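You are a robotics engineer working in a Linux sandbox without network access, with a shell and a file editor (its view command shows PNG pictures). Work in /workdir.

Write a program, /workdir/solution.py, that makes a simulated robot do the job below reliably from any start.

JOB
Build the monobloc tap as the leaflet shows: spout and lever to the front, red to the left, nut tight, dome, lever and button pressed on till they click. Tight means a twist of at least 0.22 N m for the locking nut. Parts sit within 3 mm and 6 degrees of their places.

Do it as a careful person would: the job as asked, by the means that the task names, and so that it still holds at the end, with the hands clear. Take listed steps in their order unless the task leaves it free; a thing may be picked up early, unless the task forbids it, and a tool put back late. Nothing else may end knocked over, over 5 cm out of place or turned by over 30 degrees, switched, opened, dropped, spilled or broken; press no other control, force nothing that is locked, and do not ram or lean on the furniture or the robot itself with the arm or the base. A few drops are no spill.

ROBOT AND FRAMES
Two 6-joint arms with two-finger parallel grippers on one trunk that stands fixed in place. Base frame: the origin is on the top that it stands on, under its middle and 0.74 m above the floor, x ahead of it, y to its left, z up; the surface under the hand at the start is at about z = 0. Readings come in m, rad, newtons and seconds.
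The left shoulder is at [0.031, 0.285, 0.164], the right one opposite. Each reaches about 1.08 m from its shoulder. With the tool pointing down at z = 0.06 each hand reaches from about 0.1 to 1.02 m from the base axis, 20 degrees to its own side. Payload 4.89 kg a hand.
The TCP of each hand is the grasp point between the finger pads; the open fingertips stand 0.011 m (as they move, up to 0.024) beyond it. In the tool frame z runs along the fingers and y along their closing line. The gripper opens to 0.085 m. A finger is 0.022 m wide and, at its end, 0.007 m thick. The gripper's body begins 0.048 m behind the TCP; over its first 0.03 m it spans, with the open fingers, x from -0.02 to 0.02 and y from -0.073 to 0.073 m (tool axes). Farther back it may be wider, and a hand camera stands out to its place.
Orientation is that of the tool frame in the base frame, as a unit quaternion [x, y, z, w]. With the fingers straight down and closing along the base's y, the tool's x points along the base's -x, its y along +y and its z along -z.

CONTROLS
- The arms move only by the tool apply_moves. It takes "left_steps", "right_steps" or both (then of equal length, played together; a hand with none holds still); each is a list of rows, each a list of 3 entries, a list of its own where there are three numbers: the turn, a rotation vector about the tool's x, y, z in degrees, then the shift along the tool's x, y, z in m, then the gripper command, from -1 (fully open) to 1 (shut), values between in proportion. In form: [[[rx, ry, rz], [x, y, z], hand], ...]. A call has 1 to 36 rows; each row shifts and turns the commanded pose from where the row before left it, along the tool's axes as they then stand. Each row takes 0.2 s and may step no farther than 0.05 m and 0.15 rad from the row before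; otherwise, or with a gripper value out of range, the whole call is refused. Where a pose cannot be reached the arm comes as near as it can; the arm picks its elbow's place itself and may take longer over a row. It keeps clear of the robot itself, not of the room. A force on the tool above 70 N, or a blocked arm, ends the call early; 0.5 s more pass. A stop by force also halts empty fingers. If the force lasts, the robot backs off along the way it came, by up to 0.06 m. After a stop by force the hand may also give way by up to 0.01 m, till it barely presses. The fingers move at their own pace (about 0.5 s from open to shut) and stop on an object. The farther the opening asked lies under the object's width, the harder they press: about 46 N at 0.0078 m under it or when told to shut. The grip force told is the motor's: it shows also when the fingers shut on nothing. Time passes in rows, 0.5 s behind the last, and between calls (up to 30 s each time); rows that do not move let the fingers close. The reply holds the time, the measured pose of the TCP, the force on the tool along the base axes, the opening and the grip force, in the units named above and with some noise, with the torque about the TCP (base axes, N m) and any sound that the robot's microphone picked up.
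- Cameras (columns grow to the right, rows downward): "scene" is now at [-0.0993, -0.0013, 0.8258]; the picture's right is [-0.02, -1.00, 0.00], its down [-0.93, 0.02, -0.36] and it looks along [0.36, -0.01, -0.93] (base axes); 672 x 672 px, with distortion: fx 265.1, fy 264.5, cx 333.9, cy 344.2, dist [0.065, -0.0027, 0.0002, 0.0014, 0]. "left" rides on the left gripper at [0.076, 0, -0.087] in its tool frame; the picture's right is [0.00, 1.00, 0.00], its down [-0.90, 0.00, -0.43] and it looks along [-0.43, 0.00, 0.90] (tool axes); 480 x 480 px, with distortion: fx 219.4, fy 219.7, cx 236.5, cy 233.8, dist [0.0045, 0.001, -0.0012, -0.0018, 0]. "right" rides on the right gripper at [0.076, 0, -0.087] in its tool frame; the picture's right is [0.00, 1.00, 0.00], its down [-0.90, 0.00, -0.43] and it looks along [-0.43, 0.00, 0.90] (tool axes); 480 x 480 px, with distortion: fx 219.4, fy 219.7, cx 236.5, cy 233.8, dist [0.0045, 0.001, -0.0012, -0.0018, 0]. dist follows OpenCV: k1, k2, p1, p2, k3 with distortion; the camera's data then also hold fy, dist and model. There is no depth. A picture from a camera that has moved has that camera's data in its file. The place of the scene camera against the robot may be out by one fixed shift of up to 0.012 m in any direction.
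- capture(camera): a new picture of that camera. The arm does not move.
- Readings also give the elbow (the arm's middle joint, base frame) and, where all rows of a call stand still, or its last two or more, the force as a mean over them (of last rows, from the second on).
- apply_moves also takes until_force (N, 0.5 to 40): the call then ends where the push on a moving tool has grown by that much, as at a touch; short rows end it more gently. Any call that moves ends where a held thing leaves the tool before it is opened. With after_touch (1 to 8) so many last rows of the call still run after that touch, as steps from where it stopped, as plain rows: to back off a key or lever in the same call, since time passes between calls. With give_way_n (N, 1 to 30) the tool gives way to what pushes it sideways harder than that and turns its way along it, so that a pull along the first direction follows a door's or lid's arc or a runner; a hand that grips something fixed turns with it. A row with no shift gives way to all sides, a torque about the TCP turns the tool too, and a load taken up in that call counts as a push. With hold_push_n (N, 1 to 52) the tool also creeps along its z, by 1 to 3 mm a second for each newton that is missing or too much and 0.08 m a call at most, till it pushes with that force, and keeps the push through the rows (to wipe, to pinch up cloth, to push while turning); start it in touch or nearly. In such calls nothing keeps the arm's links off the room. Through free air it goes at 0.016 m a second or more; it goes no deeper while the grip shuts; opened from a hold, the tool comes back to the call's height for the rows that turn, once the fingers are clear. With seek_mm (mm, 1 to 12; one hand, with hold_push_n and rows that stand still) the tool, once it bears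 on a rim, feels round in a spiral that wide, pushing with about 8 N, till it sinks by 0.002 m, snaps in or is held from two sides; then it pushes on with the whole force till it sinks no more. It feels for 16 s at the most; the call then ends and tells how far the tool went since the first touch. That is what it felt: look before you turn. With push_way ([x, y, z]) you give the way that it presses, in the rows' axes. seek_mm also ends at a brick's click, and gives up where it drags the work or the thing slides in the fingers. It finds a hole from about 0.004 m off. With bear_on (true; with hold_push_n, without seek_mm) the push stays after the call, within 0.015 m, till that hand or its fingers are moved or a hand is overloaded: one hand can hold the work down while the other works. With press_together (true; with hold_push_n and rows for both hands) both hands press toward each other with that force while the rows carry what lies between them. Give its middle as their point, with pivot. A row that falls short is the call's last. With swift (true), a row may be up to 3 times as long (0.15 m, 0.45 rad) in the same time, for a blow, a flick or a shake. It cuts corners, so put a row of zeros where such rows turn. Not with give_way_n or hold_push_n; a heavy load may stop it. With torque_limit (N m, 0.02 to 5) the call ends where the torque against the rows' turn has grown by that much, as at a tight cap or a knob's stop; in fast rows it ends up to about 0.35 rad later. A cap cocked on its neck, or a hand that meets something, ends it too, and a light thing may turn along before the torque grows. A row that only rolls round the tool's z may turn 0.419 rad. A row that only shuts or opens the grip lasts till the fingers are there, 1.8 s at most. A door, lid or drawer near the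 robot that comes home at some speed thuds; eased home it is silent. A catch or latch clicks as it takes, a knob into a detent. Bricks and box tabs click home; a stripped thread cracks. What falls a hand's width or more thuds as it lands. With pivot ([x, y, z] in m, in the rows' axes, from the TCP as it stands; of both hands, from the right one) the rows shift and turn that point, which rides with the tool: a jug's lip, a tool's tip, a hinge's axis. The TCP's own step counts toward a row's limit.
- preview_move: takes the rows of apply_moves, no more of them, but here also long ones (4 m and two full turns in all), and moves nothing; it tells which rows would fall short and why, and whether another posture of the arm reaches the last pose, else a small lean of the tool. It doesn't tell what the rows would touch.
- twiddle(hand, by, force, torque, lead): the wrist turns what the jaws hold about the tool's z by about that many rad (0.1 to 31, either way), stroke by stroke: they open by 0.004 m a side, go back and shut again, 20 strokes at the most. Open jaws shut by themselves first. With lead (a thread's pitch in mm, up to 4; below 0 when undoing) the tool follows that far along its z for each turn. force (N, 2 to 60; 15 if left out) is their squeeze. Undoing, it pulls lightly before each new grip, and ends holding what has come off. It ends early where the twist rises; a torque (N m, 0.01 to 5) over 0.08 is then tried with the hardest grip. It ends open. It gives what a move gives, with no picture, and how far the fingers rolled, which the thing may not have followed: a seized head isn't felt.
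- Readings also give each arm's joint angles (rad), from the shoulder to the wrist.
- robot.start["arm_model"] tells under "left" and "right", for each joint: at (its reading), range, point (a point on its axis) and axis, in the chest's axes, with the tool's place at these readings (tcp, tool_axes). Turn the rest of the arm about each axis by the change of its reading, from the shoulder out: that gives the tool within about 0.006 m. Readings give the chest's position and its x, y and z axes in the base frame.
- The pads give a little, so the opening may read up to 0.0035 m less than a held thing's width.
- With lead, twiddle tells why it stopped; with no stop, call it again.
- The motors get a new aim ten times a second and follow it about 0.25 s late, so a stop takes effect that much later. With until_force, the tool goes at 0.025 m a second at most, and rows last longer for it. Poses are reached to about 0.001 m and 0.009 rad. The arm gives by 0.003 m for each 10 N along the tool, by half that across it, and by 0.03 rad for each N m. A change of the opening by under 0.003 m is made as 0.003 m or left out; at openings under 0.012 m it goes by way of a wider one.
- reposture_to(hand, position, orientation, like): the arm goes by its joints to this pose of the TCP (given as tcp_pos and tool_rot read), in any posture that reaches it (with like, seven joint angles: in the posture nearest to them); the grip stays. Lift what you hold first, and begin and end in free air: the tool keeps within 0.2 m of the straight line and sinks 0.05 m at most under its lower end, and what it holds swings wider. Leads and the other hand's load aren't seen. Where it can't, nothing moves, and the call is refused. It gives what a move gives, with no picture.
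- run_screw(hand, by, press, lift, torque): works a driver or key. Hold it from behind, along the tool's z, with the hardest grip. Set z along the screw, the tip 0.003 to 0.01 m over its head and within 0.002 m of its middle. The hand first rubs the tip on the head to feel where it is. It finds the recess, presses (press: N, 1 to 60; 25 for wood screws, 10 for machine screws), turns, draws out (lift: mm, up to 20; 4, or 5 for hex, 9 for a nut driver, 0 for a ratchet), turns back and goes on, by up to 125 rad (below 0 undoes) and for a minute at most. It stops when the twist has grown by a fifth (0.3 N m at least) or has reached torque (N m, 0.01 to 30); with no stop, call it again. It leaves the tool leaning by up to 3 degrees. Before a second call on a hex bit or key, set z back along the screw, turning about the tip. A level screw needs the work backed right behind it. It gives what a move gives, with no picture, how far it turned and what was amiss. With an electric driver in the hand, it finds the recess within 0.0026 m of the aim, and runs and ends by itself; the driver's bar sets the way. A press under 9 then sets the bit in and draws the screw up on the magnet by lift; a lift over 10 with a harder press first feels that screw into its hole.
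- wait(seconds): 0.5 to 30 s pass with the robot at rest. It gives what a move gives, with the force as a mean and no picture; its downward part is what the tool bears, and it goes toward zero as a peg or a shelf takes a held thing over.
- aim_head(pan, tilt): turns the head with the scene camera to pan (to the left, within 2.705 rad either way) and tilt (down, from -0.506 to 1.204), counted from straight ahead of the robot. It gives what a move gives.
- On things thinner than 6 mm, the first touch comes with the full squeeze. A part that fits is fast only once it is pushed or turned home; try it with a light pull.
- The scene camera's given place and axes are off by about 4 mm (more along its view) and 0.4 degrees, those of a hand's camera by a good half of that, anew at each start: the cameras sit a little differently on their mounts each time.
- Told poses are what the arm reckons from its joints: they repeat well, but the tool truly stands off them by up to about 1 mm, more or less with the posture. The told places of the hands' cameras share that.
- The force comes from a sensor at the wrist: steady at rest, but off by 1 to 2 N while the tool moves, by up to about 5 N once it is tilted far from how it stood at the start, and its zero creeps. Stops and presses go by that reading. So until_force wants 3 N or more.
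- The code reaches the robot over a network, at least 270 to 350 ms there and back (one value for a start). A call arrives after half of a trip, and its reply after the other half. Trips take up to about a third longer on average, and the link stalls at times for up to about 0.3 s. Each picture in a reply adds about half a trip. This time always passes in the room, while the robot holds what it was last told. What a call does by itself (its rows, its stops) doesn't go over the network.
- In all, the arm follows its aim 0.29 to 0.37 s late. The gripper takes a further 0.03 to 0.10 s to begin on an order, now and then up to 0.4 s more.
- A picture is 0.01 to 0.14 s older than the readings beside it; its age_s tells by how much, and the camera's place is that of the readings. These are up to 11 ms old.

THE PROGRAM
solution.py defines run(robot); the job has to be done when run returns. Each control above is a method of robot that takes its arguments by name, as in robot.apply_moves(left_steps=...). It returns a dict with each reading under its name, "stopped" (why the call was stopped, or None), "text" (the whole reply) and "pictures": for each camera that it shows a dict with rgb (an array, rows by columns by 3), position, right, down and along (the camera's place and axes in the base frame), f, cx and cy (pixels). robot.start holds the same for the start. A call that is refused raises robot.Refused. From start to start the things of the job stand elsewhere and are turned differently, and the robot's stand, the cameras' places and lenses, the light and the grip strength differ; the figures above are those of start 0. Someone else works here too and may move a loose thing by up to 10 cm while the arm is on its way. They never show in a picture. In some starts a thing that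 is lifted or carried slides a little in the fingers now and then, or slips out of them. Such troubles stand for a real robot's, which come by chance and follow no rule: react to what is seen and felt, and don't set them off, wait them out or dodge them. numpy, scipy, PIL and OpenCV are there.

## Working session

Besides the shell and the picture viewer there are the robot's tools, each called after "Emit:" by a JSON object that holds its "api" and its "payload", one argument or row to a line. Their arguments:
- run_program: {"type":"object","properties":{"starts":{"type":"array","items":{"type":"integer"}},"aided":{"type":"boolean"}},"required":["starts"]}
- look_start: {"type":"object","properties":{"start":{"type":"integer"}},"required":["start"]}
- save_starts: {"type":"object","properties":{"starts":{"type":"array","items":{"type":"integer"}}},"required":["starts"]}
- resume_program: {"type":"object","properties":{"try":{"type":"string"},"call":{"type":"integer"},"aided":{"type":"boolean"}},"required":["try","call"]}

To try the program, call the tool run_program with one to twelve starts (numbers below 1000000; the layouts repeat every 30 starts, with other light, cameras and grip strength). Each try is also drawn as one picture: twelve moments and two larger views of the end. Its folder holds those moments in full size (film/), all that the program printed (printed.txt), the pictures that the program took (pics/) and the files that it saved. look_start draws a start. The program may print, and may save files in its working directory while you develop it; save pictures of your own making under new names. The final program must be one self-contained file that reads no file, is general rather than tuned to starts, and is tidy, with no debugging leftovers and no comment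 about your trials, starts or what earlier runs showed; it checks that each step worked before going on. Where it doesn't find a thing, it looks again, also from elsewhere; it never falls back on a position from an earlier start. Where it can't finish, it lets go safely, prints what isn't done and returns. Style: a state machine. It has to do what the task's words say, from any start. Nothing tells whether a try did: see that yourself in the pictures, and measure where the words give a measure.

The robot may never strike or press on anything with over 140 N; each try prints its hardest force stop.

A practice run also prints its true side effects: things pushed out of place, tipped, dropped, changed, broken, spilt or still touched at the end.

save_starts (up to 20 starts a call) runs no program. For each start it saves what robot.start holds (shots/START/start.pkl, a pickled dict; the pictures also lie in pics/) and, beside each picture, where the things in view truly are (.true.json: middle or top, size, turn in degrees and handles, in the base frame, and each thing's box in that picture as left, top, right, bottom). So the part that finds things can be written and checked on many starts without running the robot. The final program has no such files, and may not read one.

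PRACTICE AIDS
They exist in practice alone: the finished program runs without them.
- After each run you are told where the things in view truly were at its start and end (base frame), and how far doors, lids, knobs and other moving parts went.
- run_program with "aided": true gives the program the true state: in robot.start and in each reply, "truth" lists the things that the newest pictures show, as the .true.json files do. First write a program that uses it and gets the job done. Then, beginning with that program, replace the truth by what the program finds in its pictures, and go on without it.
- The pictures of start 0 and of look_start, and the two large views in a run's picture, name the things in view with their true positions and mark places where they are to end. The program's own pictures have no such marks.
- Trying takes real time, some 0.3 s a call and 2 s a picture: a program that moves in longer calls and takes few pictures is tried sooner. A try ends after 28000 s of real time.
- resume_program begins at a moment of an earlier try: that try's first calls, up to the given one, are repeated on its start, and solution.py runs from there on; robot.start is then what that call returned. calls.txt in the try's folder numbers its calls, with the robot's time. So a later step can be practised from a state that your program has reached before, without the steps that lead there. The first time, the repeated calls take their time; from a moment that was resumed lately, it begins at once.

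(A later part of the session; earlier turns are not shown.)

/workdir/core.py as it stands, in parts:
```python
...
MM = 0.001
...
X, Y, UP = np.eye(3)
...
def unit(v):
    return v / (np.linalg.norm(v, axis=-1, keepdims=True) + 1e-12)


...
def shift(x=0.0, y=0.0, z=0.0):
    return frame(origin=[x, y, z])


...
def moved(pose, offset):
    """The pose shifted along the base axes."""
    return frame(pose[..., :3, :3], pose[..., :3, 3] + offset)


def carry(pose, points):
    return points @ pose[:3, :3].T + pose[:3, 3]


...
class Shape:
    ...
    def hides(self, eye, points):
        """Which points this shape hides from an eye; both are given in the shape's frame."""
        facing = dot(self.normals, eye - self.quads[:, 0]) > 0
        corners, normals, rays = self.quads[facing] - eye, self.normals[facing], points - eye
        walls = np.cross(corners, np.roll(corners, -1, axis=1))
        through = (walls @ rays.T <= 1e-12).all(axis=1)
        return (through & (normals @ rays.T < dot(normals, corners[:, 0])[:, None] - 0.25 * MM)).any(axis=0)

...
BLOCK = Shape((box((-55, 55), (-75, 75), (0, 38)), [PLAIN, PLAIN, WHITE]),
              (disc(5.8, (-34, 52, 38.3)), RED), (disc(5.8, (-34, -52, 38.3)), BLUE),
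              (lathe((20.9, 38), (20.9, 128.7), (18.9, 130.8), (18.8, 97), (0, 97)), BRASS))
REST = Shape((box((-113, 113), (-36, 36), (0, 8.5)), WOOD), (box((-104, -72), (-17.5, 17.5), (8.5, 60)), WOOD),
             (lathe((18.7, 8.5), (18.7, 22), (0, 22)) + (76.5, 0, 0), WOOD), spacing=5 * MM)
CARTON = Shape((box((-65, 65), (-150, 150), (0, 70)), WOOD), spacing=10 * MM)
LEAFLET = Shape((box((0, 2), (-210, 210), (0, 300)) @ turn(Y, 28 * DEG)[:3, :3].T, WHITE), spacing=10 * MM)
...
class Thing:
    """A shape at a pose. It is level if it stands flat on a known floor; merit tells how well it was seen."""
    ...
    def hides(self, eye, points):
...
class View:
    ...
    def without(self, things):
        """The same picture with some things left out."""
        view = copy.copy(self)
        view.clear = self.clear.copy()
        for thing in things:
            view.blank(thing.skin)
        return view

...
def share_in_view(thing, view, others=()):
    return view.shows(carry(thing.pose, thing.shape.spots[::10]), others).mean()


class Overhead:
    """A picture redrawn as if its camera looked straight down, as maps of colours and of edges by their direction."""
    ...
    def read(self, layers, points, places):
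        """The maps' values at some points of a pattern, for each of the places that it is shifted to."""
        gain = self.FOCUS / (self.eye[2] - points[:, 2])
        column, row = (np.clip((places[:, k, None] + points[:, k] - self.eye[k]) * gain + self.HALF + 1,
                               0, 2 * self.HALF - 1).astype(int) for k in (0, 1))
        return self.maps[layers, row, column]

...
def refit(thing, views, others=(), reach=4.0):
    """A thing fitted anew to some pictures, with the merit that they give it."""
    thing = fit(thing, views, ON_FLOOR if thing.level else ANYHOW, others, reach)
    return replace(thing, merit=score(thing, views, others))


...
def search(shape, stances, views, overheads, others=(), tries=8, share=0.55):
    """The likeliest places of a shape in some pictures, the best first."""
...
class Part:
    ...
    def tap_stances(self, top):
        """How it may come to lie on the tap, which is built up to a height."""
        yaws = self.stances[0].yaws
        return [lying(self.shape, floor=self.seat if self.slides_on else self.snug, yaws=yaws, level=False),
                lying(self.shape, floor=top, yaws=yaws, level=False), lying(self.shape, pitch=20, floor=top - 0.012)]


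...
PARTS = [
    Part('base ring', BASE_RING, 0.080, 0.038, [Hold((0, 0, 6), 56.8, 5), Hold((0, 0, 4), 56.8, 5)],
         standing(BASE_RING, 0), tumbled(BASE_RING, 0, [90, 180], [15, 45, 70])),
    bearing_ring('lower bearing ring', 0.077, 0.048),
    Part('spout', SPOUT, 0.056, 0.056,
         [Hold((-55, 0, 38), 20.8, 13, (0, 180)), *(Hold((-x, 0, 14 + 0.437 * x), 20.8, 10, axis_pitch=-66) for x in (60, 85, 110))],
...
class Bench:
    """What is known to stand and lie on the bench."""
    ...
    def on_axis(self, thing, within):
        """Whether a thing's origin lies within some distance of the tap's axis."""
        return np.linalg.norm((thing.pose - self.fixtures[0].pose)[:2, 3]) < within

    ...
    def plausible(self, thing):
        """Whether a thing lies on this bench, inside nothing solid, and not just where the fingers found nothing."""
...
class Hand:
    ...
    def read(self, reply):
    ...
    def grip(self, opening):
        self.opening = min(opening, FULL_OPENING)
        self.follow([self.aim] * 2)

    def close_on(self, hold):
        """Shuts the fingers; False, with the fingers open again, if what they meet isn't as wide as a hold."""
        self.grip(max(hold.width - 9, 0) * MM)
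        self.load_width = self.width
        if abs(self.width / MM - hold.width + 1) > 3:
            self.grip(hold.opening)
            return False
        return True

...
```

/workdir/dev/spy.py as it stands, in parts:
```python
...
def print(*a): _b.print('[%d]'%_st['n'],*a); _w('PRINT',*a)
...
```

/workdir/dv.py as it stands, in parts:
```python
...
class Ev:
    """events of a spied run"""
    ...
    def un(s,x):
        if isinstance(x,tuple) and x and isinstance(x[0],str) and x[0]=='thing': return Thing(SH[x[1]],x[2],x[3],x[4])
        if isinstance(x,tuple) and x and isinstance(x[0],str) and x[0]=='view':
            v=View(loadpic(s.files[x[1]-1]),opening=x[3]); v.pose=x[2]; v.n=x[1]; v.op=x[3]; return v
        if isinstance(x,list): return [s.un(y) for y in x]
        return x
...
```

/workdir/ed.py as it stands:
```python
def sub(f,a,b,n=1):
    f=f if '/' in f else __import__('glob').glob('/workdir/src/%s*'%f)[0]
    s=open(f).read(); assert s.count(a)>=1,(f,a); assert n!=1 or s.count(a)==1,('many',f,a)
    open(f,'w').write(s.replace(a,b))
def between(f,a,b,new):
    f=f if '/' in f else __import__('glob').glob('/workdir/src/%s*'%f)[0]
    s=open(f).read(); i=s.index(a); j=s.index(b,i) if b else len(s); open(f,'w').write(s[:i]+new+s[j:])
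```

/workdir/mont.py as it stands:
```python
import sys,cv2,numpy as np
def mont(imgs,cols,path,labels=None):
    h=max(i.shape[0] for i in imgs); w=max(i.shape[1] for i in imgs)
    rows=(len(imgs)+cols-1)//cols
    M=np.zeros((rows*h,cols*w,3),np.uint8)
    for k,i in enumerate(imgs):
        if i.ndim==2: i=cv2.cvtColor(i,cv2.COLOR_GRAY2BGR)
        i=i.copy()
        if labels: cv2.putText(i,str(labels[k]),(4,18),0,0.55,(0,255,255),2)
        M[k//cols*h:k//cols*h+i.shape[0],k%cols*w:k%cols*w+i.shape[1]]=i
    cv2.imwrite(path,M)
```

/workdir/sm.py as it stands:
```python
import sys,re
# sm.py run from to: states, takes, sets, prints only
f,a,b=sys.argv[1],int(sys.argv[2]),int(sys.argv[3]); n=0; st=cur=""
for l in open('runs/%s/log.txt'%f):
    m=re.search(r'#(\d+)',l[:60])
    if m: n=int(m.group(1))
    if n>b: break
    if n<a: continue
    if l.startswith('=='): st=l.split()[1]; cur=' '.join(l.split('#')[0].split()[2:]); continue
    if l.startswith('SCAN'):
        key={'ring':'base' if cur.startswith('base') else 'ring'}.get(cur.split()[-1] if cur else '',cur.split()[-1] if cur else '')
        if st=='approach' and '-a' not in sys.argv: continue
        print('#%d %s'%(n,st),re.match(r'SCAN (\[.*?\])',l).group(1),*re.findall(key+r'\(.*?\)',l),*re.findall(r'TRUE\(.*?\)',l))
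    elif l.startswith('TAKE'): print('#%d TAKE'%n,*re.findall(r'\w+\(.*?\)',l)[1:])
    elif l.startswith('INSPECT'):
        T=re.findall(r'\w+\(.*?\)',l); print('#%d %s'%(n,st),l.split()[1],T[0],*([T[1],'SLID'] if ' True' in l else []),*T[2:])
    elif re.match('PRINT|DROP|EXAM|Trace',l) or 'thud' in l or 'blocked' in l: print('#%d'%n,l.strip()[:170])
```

```bash
cd /workdir && for r in runs/02[3-7]_*; do python3 - "$r" <<'E'
import sys,re,os
r=sys.argv[1]
if os.path.exists(r+'/log.txt'):
    L=open(r+'/log.txt').read().split('\n')
    for i,l in enumerate(L):
        if l.startswith('TAKE') and 'button' in l:
            for k in range(i+1,min(i+7,len(L))):
                if re.search(r'w1[5-9]\.',L[k]): print(r[5:],re.findall(r'button\(.*?\)',l)[1],L[k][:110]); break
E
done
```

```text
023_start100 button(443.5 -259.5 4.7 y-84.1 t0.0 m0.50)   #310 t780  r2  -> 443.4 -258.9 26.4 F[0.0, -0.2, 0.5] T[0.05, -0.03, 0.01] w17.6  
023_start101 button(255.8 -346.9 4.4 y-26.2 t0.0 m0.55)   #288 t770  r2  -> 259.2 -345.6 27.9 F[0.3, 0.6, 2.2] T[-0.02, -0.04, 0.01] w17.9  
023_start101 button(367.7 -390.7 4.5 y-44.4 t0.0 m0.49)   #306 t802  r2  -> 368.1 -390.5 25.6 F[-0.2, 1.0, 1.8] T[-0.14, -0.05, 0.01] w17.6  
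023_start102 button(257.9 -335.3 4.5 y-18.6 t0.0 m0.56)   #285 t638  r2  -> 261.5 -333.1 26.9 F[0.4, -0.1, 0.3] T[0.01, 0.07, 0.0] w18.0  
023_start102 button(379.4 -347.1 4.5 y87.5 t180.0 m0.48)   #301 t673  r2  -> 379.2 -347.0 29.5 F[0.5, -0.5, 0.4] T[0.03, 0.05, 0.04] w17.3  
023_start102 button(340.6 238.4 4.4 y24.6 t0.0 m0.45)   #340 t766  l2  -> 340.6 238.7 25.6 F[-0.1, -1.1, 1.1] T[0.13, -0.05, 0.0] w17.5  
023_start103 button(237.4 -321.3 4.5 y-34.8 t0.0 m0.53)   #225 t602  r2  -> 240.5 -319.0 27.2 F[0.2, 0.4, -1.7] T[-0.07, 0.09, 0.01] w17.8  
023_start103 button(369.2 -359.0 4.5 y-45.1 t0.0 m0.51)   #241 t630  r2  -> 368.8 -359.0 25.9 F[-1.0, 0.1, -0.1] T[-0.05, -0.14, 0.02] w17.8  
023_start104 button(305.1 -323.2 4.5 y-2.6 t0.0 m0.53)   #236 t610  r2  -> 305.1 -323.5 26.5 F[0.0, -0.1, 0.4] T[0.0, 0.02, 0.03] w17.6  
023_start105 button(251.3 -366.8 4.5 y36.3 t0.0 m0.50)   #221 t586  r2  -> 254.9 -365.8 27.6 F[0.3, 0.8, 1.4] T[-0.06, 0.0, 0.04] w17.7  
023_start105 button(367.7 -386.4 4.5 y-46.3 t0.0 m0.54)   #239 t622  r2  -> 367.4 -386.1 25.6 F[0.5, 0.1, 0.1] T[-0.01, 0.08, 0.0] w17.7  
023_start106 button(295.5 -380.7 4.4 y2.4 t0.0 m0.55)   #277 t713  r2  -> 298.7 -381.0 26.8 F[0.3, -0.4, 1.3] T[0.06, 0.03, 0.0] w17.9  
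023_start106 button(369.9 -390.6 4.5 y11.1 t0.0 m0.55)   #297 t748  r2  -> 370.2 -390.3 26.0 F[-0.3, -0.1, 0.8] T[0.02, -0.05, 0.02] w17.7  
023_start107 button(299.6 -335.9 4.5 y-6.5 t0.0 m0.59)   #230 t609  r2  -> 299.1 -336.0 25.9 F[0.3, 0.2, 0.4] T[-0.07, 0.02, -0.04] w17.6  
024_start19 button(171.1 -245.5 4.4 y66.5 t0.0 m0.53)   #485 t1327  r2  -> 173.5 -242.9 27.9 F[-0.7, -1.2, 1.0] T[0.19, -0.14, -0.01] w17.6  
024_start19 button(159.4 -119.8 4.5 y105.1 t0.0 m0.51)   #498 t1350  r2  -> 159.9 -119.8 29.4 F[-0.1, -0.4, 0.5] T[0.06, -0.01, -0.02] w17.6  
024_start19 button(248.5 59.1 4.4 y-0.6 t0.0 m0.43)   #527 t1429  l2  -> 248.0 59.2 26.2 F[0.1, -0.1, 0.2] T[0.0, -0.02, -0.01] w17.6  
024_start19 button(381.1 -33.2 181.0 y13.5 t0.2 m0.45)   #546 t1464  r2  -> 381.3 -33.5 201.9 F[-1.1, -1.2, 1.1] T[0.17, -0.16, -0.01] w17.6  
024_start7 button(281.2 -258.5 4.9 y-31.0 t0.0 m0.42)   #534 t1370  r2  -> 281.0 -258.1 30.3 F[0.7, -0.3, 0.6] T[0.06, 0.07, 0.0] w17.5  
024_start7 button(339.8 239.1 4.9 y-62.4 t180.0 m0.48)   #571 t1471  l2  -> 339.9 239.2 29.6 F[0.9, 0.1, 0.3] T[-0.03, 0.11, 0.02] w17.5  
024_start7 button(340.0 -240.4 4.5 y-47.9 t0.0 m0.49)   #604 t1545  r2  -> 340.5 -239.9 26.1 F[1.7, 0.0, 2.0] T[0.05, 0.12, 0.0] w17.5  
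025_start22 button(233.4 -221.3 4.3 y-34.9 t0.0 m0.38)   #909 t1924  r2  -> 233.5 -221.6 25.7 F[0.5, -0.1, 0.4] T[0.02, 0.08, 0.05] w17.6  
025_start22 button(190.9 -220.7 4.4 y-152.8 t0.0 m0.48)   #928 t1964  r2  -> 193.7 -218.4 26.5 F[0.5, 0.4, 0.3] T[-0.05, 0.07, 0.04] w17.6  
025_start22 button(219.1 -152.5 4.2 y-162.4 t0.0 m0.51)   #948 t2007  r2  -> 219.2 -151.7 25.6 F[0.1, 0.1, 0.1] T[-0.01, 0.03, 0.03] w17.6  
025_start22 button(380.6 -34.5 181.0 y-4.0 t0.1 m0.39)   #966 t2041  r2  -> 380.8 -34.2 202.8 F[0.5, -0.6, -0.1] T[0.09, 0.09, 0.02] w17.6  
025_start24 button(251.1 -362.4 4.5 y-30.3 t0.0 m0.51)   #488 t1199  r2  -> 253.8 -360.9 27.5 F[-1.6, -1.3, 1.4] T[0.25, -0.28, -0.02] w17.7  
025_start24 button(371.3 -361.4 4.5 y-30.2 t0.0 m0.45)   #506 t1228  r2  -> 371.8 -362.1 26.5 F[-1.8, -0.9, 3.7] T[0.21, -0.18, 0.0] w17.7  
025_start24 button(445.2 -105.5 4.6 y129.5 t180.0 m0.47)   #524 t1273  r2  -> 445.6 -104.9 29.0 F[-1.7, -0.3, 0.8] T[0.07, -0.25, 0.0] w17.7  
025_start24 button(340.4 239.1 4.4 y-48.2 t0.0 m0.48)   #558 t1360  l2  -> 339.8 239.2 25.8 F[0.2, -0.3, -0.1] T[0.07, 0.01, 0.0] w17.7  
025_start9 button(283.7 -292.0 4.5 y-84.4 t0.0 m0.48)   #734 t1633  r2  -> 283.1 -291.7 26.0 F[1.0, 0.3, 1.2] T[-0.06, 0.12, -0.02] w17.6  
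025_start9 button(222.6 -106.8 10.0 y-29.2 t92.6 m0.52 L)   #754 t1683  r2  -> 216.8 -115.3 29.9 F[2.0, 0.9, 0.6] T[-0.17, 0.26, 0.01] w17.6  
025_start9 button(191.0 -87.9 4.6 y-60.6 t0.0 m0.51)   #775 t1732  r2  -> 190.4 -88.2 25.5 F[1.1, 0.1, 1.4] T[-0.05, 0.12, -0.01] w17.6  
026_start26 button(198.5 -341.4 4.5 y81.6 t0.0 m0.48)   #464 t1106  r2  -> 202.1 -339.8 28.0 F[1.5, 0.1, 0.9] T[-0.01, 0.14, -0.06] w17.6  
026_start26 button(371.5 -359.1 4.5 y89.3 t0.0 m0.53)   #481 t1140  r2  -> 371.2 -359.2 26.3 F[0.7, -0.2, -0.1] T[0.03, 0.07, -0.03] w17.6  
026_start26 button(385.8 91.0 4.7 y51.2 t180.0 m0.35)   #503 t1190  l2  -> 385.5 90.8 29.5 F[-0.7, -0.6, 0.3] T[0.03, -0.06, 0.0] w17.3  
026_start26 button(369.9 -360.4 4.4 y165.9 t0.0 m0.43)   #534 t1272  r2  -> 370.4 -360.6 25.5 F[0.7, 0.0, 0.1] T[0.0, 0.09, -0.02] w17.6  
027_start13 button(237.6 -322.0 4.4 y-34.3 t0.0 m0.51)   #541 t1308  r2  -> 240.5 -320.7 27.6 F[1.0, 0.2, -0.8] T[-0.03, 0.2, 0.0] w17.6  
027_start13 button(368.9 -359.9 4.5 y-30.1 t0.0 m0.41)   #559 t1337  r2  -> 369.4 -359.8 26.5 F[0.0, -0.3, 1.8] T[0.01, 0.03, 0.0] w17.6  stopped in row 1 (right han
027_start13 button(372.3 -507.0 4.6 y121.5 t0.0 m0.26)   #575 t1366  r2  -> 372.2 -506.6 26.6 F[-0.2, -0.1, 0.6] T[0.03, 0.0, 0.0] w18.0  
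027_start13 button(432.4 -251.4 12.9 y108.8 t0.0 m0.47)   #592 t1408  r2  -> 432.7 -251.8 33.8 F[-0.1, 0.5, 0.8] T[-0.04, 0.01, 0.01] w17.6  
027_start17 button(296.8 -334.7 4.1 y-6.2 t0.1 m0.54)   #810 t1966  r2  -> 297.0 -334.4 25.0 F[1.1, 0.1, 0.1] T[0.0, 0.14, 0.03] w17.5  
027_start17 button(255.5 -315.8 8.7 y-2.8 t85.3 m0.54 L)   #831 t2009  r2  -> 256.8 -304.5 28.8 F[0.2, -0.9, 0.3] T[0.2, 0.0, 0.06] w17.5  
027_start17 button(367.2 -385.0 4.3 y30.9 t0.0 m0.59)   #854 t2052  r2  -> 367.0 -385.0 25.3 F[1.6, 0.0, -0.3] T[0.01, 0.2, 0.03] w17.5  
027_start23 button(151.0 -315.2 4.4 y-6.1 t0.0 m0.63)   #509 t1221  r2  -> 152.5 -307.5 27.0 F[-0.8, 0.8, 0.9] T[-0.01, -0.09, 0.11] w18.1  
027_start23 button(370.5 -360.2 4.5 y-30.3 t0.0 m0.54)   #526 t1249  r2  -> 370.9 -360.1 25.8 F[-0.6, 0.8, 1.0] T[-0.12, -0.03, 0.03] w17.8  
027_start23 button(402.7 -218.1 4.6 y9.6 t180.0 m0.51)   #544 t1292  r2  -> 402.3 -217.6 29.7 F[-0.4, 1.4, -0.2] T[-0.2, 0.0, 0.02] w18.1  
027_start23 button(339.7 239.7 4.3 y-104.2 t0.0 m0.51)   #580 t1379  l2  -> 339.6 239.3 25.1 F[1.0, -0.1, 0.6] T[0.03, 0.17, -0.02] w17.8  
027_start23 button(279.4 -34.5 181.6 y4.6 t0.1 m0.53)   #599 t1416  r2  -> 279.1 -34.7 203.3 F[0.3, -0.5, 0.2] T[-0.01, -0.09, 0.05] w18.1  
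027_start28 button(307.9 -335.2 4.3 y10.2 t0.0 m0.55)   #473 t1099  r2  -> 308.3 -335.8 25.9 F[-0.4, -1.3, 1.3] T[0.18, -0.08, 0.0] w17.7  
027_start28 button(305.2 -325.6 9.4 y97.0 t108.3 m0.53 L)   #493 t1142  r2  -> 319.4 -339.8 19.7 F[1.9, 1.0, -0.4] T[-0.03, 0.07, 0.33] w18.0  
027_start28 button(367.7 -301.3 4.2 y-50.8 t0.0 m0.59)   #516 t1188  r2  -> 367.5 -301.2 25.7 F[0.8, -1.0, 0.7] T[0.14, 0.09, 0.0] w17.7  
```

```bash
cd /workdir && python3 - <<'E'
from ed import *
sub('50','''        self.grip(max(hold.width - 9, 0) * MM)
        self.load_width = self.width
''','''        with contextlib.suppress(Trouble):
            self.grip(max(hold.width - 9, 0) * MM)
        self.load_width = self.width
''')
E
grep -n "spout" runs/027_start16/printed.txt | head -20; python3 sm.py 027_start16 100 400 -a | cut -c1-200 | head -120
```

```text
3:[136] spout: let go on purpose
4:[192] spout: the fingers didn't close on it
5:[262] spout: no hand can take it where it lies
6:[269] spout: no hand can take it where it lies
7:[272] Not done: spout, upper bearing ring, cartridge, locking nut, dome, lever, button
#101 locate [pic33] ring(178.0 -5.6 4.0 y-0.1 t0.0 m0.74) ring(322.0 158.4 4.0 y-0.1 t0.0 m0.64) TRUE(179 -6 4 y-153 t0) TRUE(322 158 4 y-19 t0)
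#105 locate [pic34 pic35] ring(322.1 158.1 4.1 y-0.1 t0.0 m0.71) ring(540.8 68.2 25.8 y-107.2 t80.8 m0.76 L) TRUE(179 -6 4 y-153 t0) TRUE(322 158 4 y-19 t0)
#107 approach [pic36] ring(322.7 157.8 4.1 y-0.2 t0.0 m0.69) ring(540.8 68.2 25.8 y-107.2 t80.8 m0.76 L) TRUE(179 -6 4 y-153 t0) TRUE(322 158 4 y-19 t0)
#109 TAKE ring(323.3 157.8 4.1 y-0.0 t0.0 m0.49) TRUE(179 -6 4 y-153 t0) TRUE(322 158 4 y-19 t0)
#115 bring pic38 ring(329.4 -84.5 153.0 y-5.3 t0.5 m0.00) TRUE(179 -6 4 y-153 t0) TRUE(329 -84 153 y-25 t1)
#122 EXAMINE pic39 ring(329.0 -84.3 53.0 y-4.8 t0.2 m0.60) 0.0490 TRUE(179 -6 4 y-153 t0) TRUE(330 -85 52 y-22 t0)
#125 approach [pic40] spout(320.3 -247.4 51.7 y-23.2 t3.8 m0.73 L) TRUE(319 -248 56 y-22 t0)
#130 TAKE spout(318.9 -248.9 54.6 y-22.3 t1.5 m0.68 L) TRUE(319 -248 56 y-22 t0)
#136 #136 t308  r2  -> 306.7 -170.0 180.5 F[0.9, -0.3, 0.0] T[0.06, 0.13, -0.01] w32.8 thud
#136 DROPPED spout 9/13 [0.3067 -0.1700 0.1805]
#136 PRINT spout: let go on purpose
#138 locate [pic42] spout(280.7 -214.7 58.1 y-43.7 t2.8 m0.44 L) TRUE(270 -216 30 y142 t170)
#142 locate [pic43 pic44] spout(278.2 -222.4 27.9 y-38.4 t19.9 m0.42 L) TRUE(270 -216 30 y142 t170)
#144 approach [pic45] spout(279.5 -226.0 29.1 y-36.0 t22.5 m0.60 L) TRUE(270 -216 30 y142 t170)
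#147 TAKE spout(277.7 -226.8 25.1 y-34.9 t24.6 m0.56 L) TRUE(270 -216 30 y142 t170)
#152 bring pic47 spout(254.1 -85.0 196.2 y-0.6 t0.1 m0.00) TRUE(245 -85 203 y-177 t140)
#158 bring pic48 spout(254.9 -84.2 196.6 y-0.3 t0.8 m0.00) TRUE(248 -85 184 y-178 t172)
#166 set_down pic49 spout(159.5 -60.3 47.5 y30.1 t18.5 m0.00) spout(156.2 -62.8 66.0 y30.1 t17.1 m0.59) SLID TRUE(155 -63 44 y-151 t178)
#168 set_down pic50 spout(160.4 -59.9 56.1 y30.1 t18.4 m0.00) spout(160.7 -59.2 78.9 y29.8 t4.1 m0.57) SLID TRUE(159 -61 37 y-150 t175)
#172 set_down pic51 spout(159.7 -60.2 65.5 y29.9 t18.1 m0.00) spout(169.5 -54.4 78.7 y30.3 t5.3 m0.68) SLID TRUE(167 -56 36 y-150 t175)
#176 set_down [pic52] spout(177.9 -49.1 53.6 y29.8 t8.5 m0.51 L) TRUE(169 -54 26 y-150 t167)
#178 locate [pic53] spout(182.5 -45.1 26.4 y29.8 t20.9 m0.57 L) TRUE(169 -54 26 y-150 t167)
#182 locate [pic54 pic55] spout(313.9 -17.7 32.0 y175.6 t16.3 m0.57 L) TRUE(169 -54 26 y-150 t167)
#185 approach [pic56] spout(314.7 -18.3 30.9 y175.0 t21.3 m0.49 L) TRUE(169 -54 26 y-150 t167)
#188 TAKE spout(315.4 -19.8 28.8 y178.1 t20.9 m0.35 L) TRUE(169 -54 26 y-150 t167)
#192 PRINT spout: the fingers didn't close on it
#194 locate [pic58] spout(175.0 -44.3 52.1 y26.9 t5.1 m0.37 L) TRUE(169 -54 26 y-150 t167)
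#198 locate [pic59 pic60] spout(178.6 -50.6 23.9 y31.7 t15.2 m0.29 L) TRUE(169 -54 26 y-150 t167)
#200 locate [pic61] spout(171.4 -36.1 52.4 y18.3 t2.0 m0.36 L) TRUE(169 -54 26 y-150 t167)
#206 locate [pic62 pic63] spout(172.3 -43.1 26.3 y23.3 t19.4 m0.27 L) TRUE(169 -54 26 y-150 t167)
#210 locate [pic64] spout(182.1 -42.5 26.9 y25.1 t23.0 m0.37 L) TRUE(169 -54 26 y-150 t167)
#216 locate [pic65 pic66] spout(182.6 -42.9 26.6 y26.8 t23.3 m0.29 L) TRUE(169 -54 26 y-150 t167)
#220 approach [pic67] spout(180.9 -44.2 24.2 y28.0 t23.2 m0.40 L) TRUE(169 -54 26 y-150 t167)
#223 TAKE spout(178.4 -44.9 25.1 y27.7 t20.3 m0.36 L) TRUE(169 -54 26 y-150 t167)
#229 bring pic69 spout(254.9 -84.2 196.6 y-0.1 t0.4 m0.00) spout(251.9 -84.3 190.9 y0.2 t2.9 m0.45) SLID TRUE(244 -84 202 y-179 t147)
#231 bring pic70 spout(254.2 -83.9 198.0 y-0.1 t0.1 m0.00) TRUE(246 -83 209 y-179 t144)
#237 bring pic71 spout(255.6 -84.0 196.7 y0.3 t0.6 m0.00) TRUE(249 -84 190 y-179 t177)
#245 set_down pic72 spout(160.1 -59.7 47.9 y-29.6 t18.4 m0.00) spout(159.9 -59.3 61.6 y-29.7 t25.4 m0.31) SLID TRUE(156 -57 48 y151 t177)
#247 set_down pic73 spout(159.9 -59.5 46.9 y-29.7 t18.1 m0.00) spout(158.1 -57.9 77.4 y-30.3 t6.4 m0.64) SLID TRUE(154 -56 35 y151 t174)
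#251 set_down pic74 spout(159.7 -60.2 66.4 y-30.2 t18.4 m0.00) spout(169.8 -66.2 73.0 y-31.3 t2.6 m0.56) SLID TRUE(166 -64 37 y151 t174)
#255 set_down [pic75] spout(175.3 -69.3 52.4 y-28.6 t7.2 m0.39 L) TRUE(168 -64 26 y151 t167)
#257 locate [pic76] spout(174.7 -68.5 52.7 y-28.0 t8.6 m0.42 L) TRUE(168 -64 26 y151 t167)
#261 locate [pic77 pic78] spout(314.0 -103.2 30.5 y-179.7 t14.6 m0.50 L) TRUE(168 -64 26 y151 t167)
#262 PRINT spout: no hand can take it where it lies
#264 locate [pic79] spout(182.3 -60.9 27.9 y-38.5 t16.5 m0.36 L) TRUE(168 -64 26 y151 t167)
#268 locate [pic80 pic81] spout(317.0 -102.5 53.1 y-178.9 t3.1 m0.55 L) TRUE(168 -64 26 y151 t167)
#269 PRINT spout: no hand can take it where it lies
#272 PRINT Not done: spout, upper bearing ring, cartridge, locking nut, dome, lever, button
```

```bash
cd /workdir && grep -l "== adopt" runs/0*/log.txt | while read f; do echo $f $(grep "== adopt" $f | tr '\n' ' '); done; cat > /tmp/t1.py <<'E'
from dv import *
b=Bench(); b.fixtures=[Thing(BLOCK,shift(.33,-.085,0))]
for p in PARTS:
    t=Thing(p.shape,shift(.33,-.085,p.seat))
    points = carry(t.pose, t.shape.spots[::5]); points = points + 2 * MM * (UP + unit(t.middle - points))
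    print(p.name,b.plausible(t),b.fixtures[0].hides(t.middle+3*UP,points).mean())
E
./py /tmp/t1.py; cat dev/todd.py; cat dev/flip.py
```

```text
runs/027_start17/log.txt == adopt cartridge #623 cpu546
base ring False 0.38
lower bearing ring False 0.46
spout True 0.13
upper bearing ring False 0.43
cartridge True 0.0
locking nut True 0.1
dome True 0.01
lever True 0.0
button True 0.0
import sys; sys.path.insert(0,'/workdir')
from dv import *
D=pickle.load(open('set2.pkl','rb')); rng=np.random.default_rng(int(sys.argv[1]))
CASES={'base ring':[dict(pitch=180),dict(pitch=90)],'spout':[dict(roll=90,spin=6),dict(roll=-90,spin=-6)],'cartridge':[dict(pitch=90)],'locking nut':[dict(pitch=180),dict(pitch=124)],'dome':[dict(pitch=180),dict(pitch=90)],'lever':[dict(pitch=176),dict(roll=90,spin=8),dict(roll=-90,spin=-8),dict(pitch=-24)],'button':[dict(pitch=180),dict(pitch=90)]}
NONES=[]; NM={v:k for k,v in SH.items()}
only=sys.argv[2:]
for run,d in list(D.items()):
    st=pickle.load(open('shots/%s/start.pkl'%run.split('start')[1],'rb'))
    job=Job(FakeRobot(st)); O=objs(d)
    job.bench.fixtures=[o for k,o in O if o.shape in(BLOCK,LEAFLET,CARTON,REST)]
    job.bench.loose=[o for k,o in O if o.shape not in(BLOCK,LEAFLET,CARTON,REST)]
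    def home():
        for h in job.hands:
            h.tap=d['block']; h.rest=h.aim=h.pose=moved(HAND_DOWN,[0.36,h.side*0.56,0.36]); h.load=None
    s=run[9:]
    while job.todo:
        part=job.part; t=job.target; near=t.middle if t else np.array([.3,0,0])
        if t: job.bench.loose.remove(t)
        for case in CASES.get(part.name,[]) if not only or only==['flip'] or part.name.split()[-1] in only else []:
            if only==['flip'] and case.get('pitch',0)<170 and part.name!='cartridge': continue
            home(); tree=cKDTree(np.vstack([o.skin for o in job.bench]))
            while 1:
                u=rng.uniform(); c=near*u+d['block'][:3,3]*(1-u)+rng.normal(0,.05,3); c[2]=0
                th=Thing(part.shape,moved(turn(UP,rng.uniform(0,6.3))@lying(part.shape,**case).pose,c),False)
                th.pose=moved(th.pose,(c-th.middle)*[1,1,0])
                if tree.query(th.skin)[0].min()>.004 and abs(th.middle-d['block'][:3,3])[:2].max()>.08: break
            job.bench.loose.append(th); t0=time.time(); p=choose_plan(job.hands,part,th); job.bench.loose.remove(th)
            r='NONE(%d,%d)'%tuple(c[:2]/MM)
            if not p: NONES.append((run,part.name,th.pose,[(NM[o.shape],o.pose) for o in job.bench])); pickle.dump(NONES,open('/tmp/nones%s.pkl'%sys.argv[1],'wb'))
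            if p:
                h=p.hand; h.aim=h.pose=moved(th.pose@p.grasp,UP*.02); h.load=Thing(part.shape,inverse(p.grasp)); h.width=p.hold.width*MM
                r='fit' if p.spin is not None else next(('set%.0f'%(x/DEG) for x in part.rests if set_down_pose(h,part,p.hold,p.grasp,x,c) is not None),None)
                if r is None:
                    q=taking_over(h,part,p.hold,p.grasp); m=q and meeting_pose(h,p.grasp,q)
                    if q is None:
                        pose=set_down_pose(h,part,p.hold,p.grasp,AS_IT_IS,c); r='asis'+('-nospot' if pose is None else '')
                    elif m is None: r='NOMEET'
                    else:
                        h.aim=h.pose=h.ready; assert h.route(m@p.grasp) is not None; h.aim=h.pose=m@p.grasp; o=h.other; o.width=q.hold.opening; o.aim=o.ready
                        with o.minding(h): ok=o.route(m@q.grasp@shift(z=-STANDOFF)) is not None
                        o.aim=o.pose=m@q.grasp; h.aim=h.pose=h.pose@shift(z=-STANDOFF); h.load=None
                        with h.minding(o): ok2=h.route(h.ready) is not None
                        o.load=Thing(part.shape,inverse(q.grasp)); ok2&=o.route(o.ready) is not None; o.aim=o.pose=o.ready; sp=set_down_pose(o,part,q.hold,q.grasp,0,m[:3,3]*[1,1,0])
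                        r='over'+('' if ok else '-NOCOME')+('' if ok2 else '-NOLEAVE')+('' if sp is not None and o.route(moved(sp,UP*.02)) is not None else '-NOSET')
                r+='/%.0f'%(180-tilt(th.pose@p.grasp)/DEG)
            s+=' | %s%s %s %.0fs'%(part.name.split()[-1][:4],list(case.values())[0],r,time.time()-t0)
        job.bench.built.append(Thing(part.shape,moved(d['block'],UP*part.seat))); job.todo.pop(0)
    print(s,flush=True)
# practice only: sets some parts down upside down first, to exercise the hand-over
_CAP=1000
_flipped=set(); _FL=('base ring','locking nut','dome','lever','button'); _F=turn(X,np.pi)
_bring0,_take0=Job.bring,Job.take
def _taking(self):
    if self.part.name=='button' and 'button' not in _flipped and self.plan.spin is not None: self.plan.grasp=self.plan.grasp@shift(z=-.0035)
    return _take0(self)
def _flipping(self):
    global meeting_pose
    if self.part.name in _flipped or self.part.name not in _FL: return _bring0(self)
    _flipped.add(self.part.name); g0,m0=Hold.grasps,meeting_pose
    Hold.grasps=lambda s,**k: g0(s,leans=(180,),depths=np.linspace(min(s.depth,3) if self.part.name=='base ring' else s.depth,1.5,4))
    def m1(giver,grasp,plan):
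        p=m0(giver,_F@grasp,replace(plan,grasp=_F@plan.grasp)); return None if p is None else p@_F
    meeting_pose=m1
    try: r=self.hand_over(); _w('FLIPPED',self.part.name); return r
    finally: Hold.grasps,meeting_pose=g0,m0
Job.bring,Job.take=_flipping,_taking
```

```bash
cd /workdir && cat > /tmp/t2.py <<'E'
from dv import *
import collections
R=collections.defaultdict(list)
names=[p.name for p in PARTS]
for run in sorted(glob.glob('runs/02[3-7]_*'))[int(sys.argv[1])::2]:
    try: E_=Ev(run[5:])
    except Exception as ex: continue
    for l,part,pic,a,bench,pose,mount,truth in E_.ev:
        if l!='scan' or part not in names[:5] or pic>len(E_.files) or len(a[0])!=2: continue
        n=names.index(part); B=E_.un(bench); views=E_.un(a[0])
        fx=[o for o in B if o.shape in(BLOCK,LEAFLET,CARTON,REST)]; built=[o for o in B if o not in fx][:n]
        for k,kind in ((n,'false'),(n-1,'true')):
            if k not in (0,1,3): continue
            b=Bench(); b.fixtures=fx; b.built=built[:k]; p=PARTS[k]
            t=Thing(p.shape,moved(fx[0].pose,UP*p.seat)); solid=fx+b.built
            if min(share_in_view(t,v,solid) for v in views)<0.3 or max(np.linalg.norm(v.eye-t.middle) for v in views)>0.36: continue
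            vs=[v.without(b.printed) for v in views]; ov=[Overhead(v) for v in vs]; out=[]
            for st in p.tap_stances(b.tap_top):
                f=[x for x in search(p.shape,[st],vs,ov,solid,tries=4,share=0.3) if b.on_axis(x,0.02)]
                out.append('%.2f@%.0f'%(f[0].merit,f[0].pose[2,3]/MM) if f else '-')
            print(p.name,kind,run[5:],pic,*out,'direct %.2f'%refit(t,vs,solid).merit,flush=True)
E
(timeout 500 ./py /tmp/t2.py 0 > /tmp/o0.txt 2>&1 & timeout 500 ./py /tmp/t2.py 1 > /tmp/o1.txt 2>&1; wait); cat /tmp/o0.txt /tmp/o1.txt | sort | head -120
```

```text
base ring false 025_start22 107 - - - direct 0.16
base ring false 025_start22 26 0.17@38 - 0.19@128 direct 0.23
base ring false 025_start22 32 - - 0.11@129 direct 0.19
base ring false 025_start22 49 - 0.14@130 0.16@127 direct 0.20
base ring false 025_start22 52 - 0.12@131 0.15@126 direct 0.22
base ring false 025_start24 15 0.24@38 - - direct 0.20
base ring false 025_start26 19 - - - direct 0.20
base ring false 025_start26 27 - - - direct 0.13
base ring false 026_start11 15 0.24@39 - - direct 0.19
base ring false 026_start11 44 0.42@38 - - direct 0.44
base ring false 026_start11 47 0.53@38 0.15@130 0.15@128 direct 0.52
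base ring false 026_start26 19 - - 0.21@128 direct 0.15
base ring false 026_start26 27 - - - direct 0.13
base ring false 027_start17 15 0.14@38 0.61@127 0.71@124 direct 0.34
base ring false 027_start17 28 - - - direct 0.16
base ring false 027_start17 37 0.31@36 - - direct 0.18
base ring false 027_start23 15 - - - direct 0.19
base ring false 027_start25 15 - - - direct 0.17
base ring true 025_start24 24 0.47@40 - - direct 0.43
base ring true 026_start13 32 0.46@39 - - direct 0.45
base ring true 026_start14 36 0.52@37 - - direct 0.49
base ring true 026_start26 36 0.53@39 - - direct 0.54
base ring true 027_start13 28 0.52@39 - - direct 0.50
base ring true 027_start13 36 0.48@38 - - direct 0.49
base ring true 027_start28 24 0.48@38 - - direct 0.47
lower bearing ring false 025_start24 24 0.28@50 - - direct 0.22
lower bearing ring false 026_start13 32 - - - direct 0.13
lower bearing ring false 026_start14 36 0.31@47 - - direct 0.18
lower bearing ring false 026_start26 36 0.24@47 - - direct 0.15
lower bearing ring false 027_start13 28 0.30@49 - - direct 0.17
lower bearing ring false 027_start13 36 0.29@48 - - direct 0.17
lower bearing ring false 027_start28 24 0.26@46 - - direct 0.19
lower bearing ring true 025_start22 139 0.45@49 - - direct 0.48
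lower bearing ring true 025_start22 147 0.44@46 - - direct 0.62
lower bearing ring true 026_start13 56 0.49@48 - - direct 0.65
lower bearing ring true 026_start14 100 0.61@46 - - direct 0.59
lower bearing ring true 026_start14 112 0.44@46 - - direct 0.45
lower bearing ring true 026_start14 117 0.60@47 0.15@129 0.17@124 direct 0.60
lower bearing ring true 026_start14 124 0.48@48 0.16@131 0.15@128 direct 0.60
lower bearing ring true 026_start14 131 0.64@46 0.13@128 0.14@128 direct 0.63
lower bearing ring true 026_start14 140 0.43@49 0.11@131 0.16@130 direct 0.60
lower bearing ring true 026_start14 143 0.48@50 - - direct 0.49
lower bearing ring true 026_start14 154 0.51@49 - - direct 0.49
lower bearing ring true 026_start14 161 0.64@47 0.20@127 0.20@130 direct 0.64
lower bearing ring true 026_start14 167 0.50@46 0.10@131 0.14@127 direct 0.58
lower bearing ring true 026_start14 80 0.53@50 - - direct 0.46
lower bearing ring true 026_start16 49 0.61@47 0.14@128 0.18@127 direct 0.62
lower bearing ring true 026_start16 54 0.69@48 0.27@130 0.34@127 direct 0.70
lower bearing ring true 026_start16 57 0.67@48 0.33@128 0.32@127 direct 0.67
lower bearing ring true 026_start16 60 0.68@48 0.27@129 0.32@127 direct 0.70
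lower bearing ring true 026_start16 63 0.72@48 0.27@131 0.32@124 direct 0.65
lower bearing ring true 026_start16 66 0.44@48 0.26@130 0.36@125 direct 0.66
lower bearing ring true 026_start16 69 0.71@47 0.25@130 0.32@126 direct 0.68
lower bearing ring true 026_start26 45 0.58@50 - - direct 0.56
lower bearing ring true 027_start13 43 0.46@46 0.13@129 0.14@126 direct 0.58
lower bearing ring true 027_start13 49 0.46@47 - - direct 0.47
lower bearing ring true 027_start13 56 0.64@48 - - direct 0.61
lower bearing ring true 027_start13 62 0.58@48 - - direct 0.55
lower bearing ring true 027_start16 44 0.50@47 - - direct 0.57
lower bearing ring true 027_start16 60 0.54@50 - - direct 0.47
lower bearing ring true 027_start17 102 0.50@46 0.17@131 0.15@128 direct 0.56
lower bearing ring true 027_start17 105 0.61@49 - - direct 0.57
lower bearing ring true 027_start17 108 0.54@47 - - direct 0.60
lower bearing ring true 027_start17 116 0.45@46 - - direct 0.52
lower bearing ring true 027_start17 120 0.45@47 - - direct 0.59
lower bearing ring true 027_start17 56 0.52@47 0.26@129 0.20@128 direct 0.59
lower bearing ring true 027_start17 61 0.46@50 - - direct 0.60
lower bearing ring true 027_start17 66 0.61@49 - - direct 0.57
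lower bearing ring true 027_start17 69 0.48@47 0.14@129 0.17@125 direct 0.62
lower bearing ring true 027_start17 72 0.66@48 0.13@126 - direct 0.61
lower bearing ring true 027_start17 75 0.51@50 0.19@128 0.20@125 direct 0.60
lower bearing ring true 027_start17 78 0.62@49 - - direct 0.58
lower bearing ring true 027_start17 81 0.64@48 - - direct 0.61
lower bearing ring true 027_start17 89 0.57@47 - - direct 0.55
lower bearing ring true 027_start17 93 0.64@49 0.12@130 - direct 0.60
lower bearing ring true 027_start17 96 0.65@49 - - direct 0.57
lower bearing ring true 027_start17 99 0.47@48 - - direct 0.61
lower bearing ring true 027_start25 38 0.48@46 0.17@131 0.28@127 direct 0.46
lower bearing ring true 027_start28 33 0.47@46 - - direct 0.60
lower bearing ring true 027_start28 41 0.52@51 - - direct 0.57
upper bearing ring false 027_start23 50 - - - direct 0.15
upper bearing ring true 025_start9 102 0.48@107 0.18@132 0.22@125 direct 0.56
upper bearing ring true 025_start9 142 0.45@106 0.21@129 0.28@126 direct 0.49
upper bearing ring true 025_start9 163 0.24@106 - - direct 0.62
upper bearing ring true 027_start17 189 0.56@106 0.20@127 0.26@127 direct 0.54
upper bearing ring true 027_start17 197 0.44@106 0.27@125 0.34@125 direct 0.42
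```

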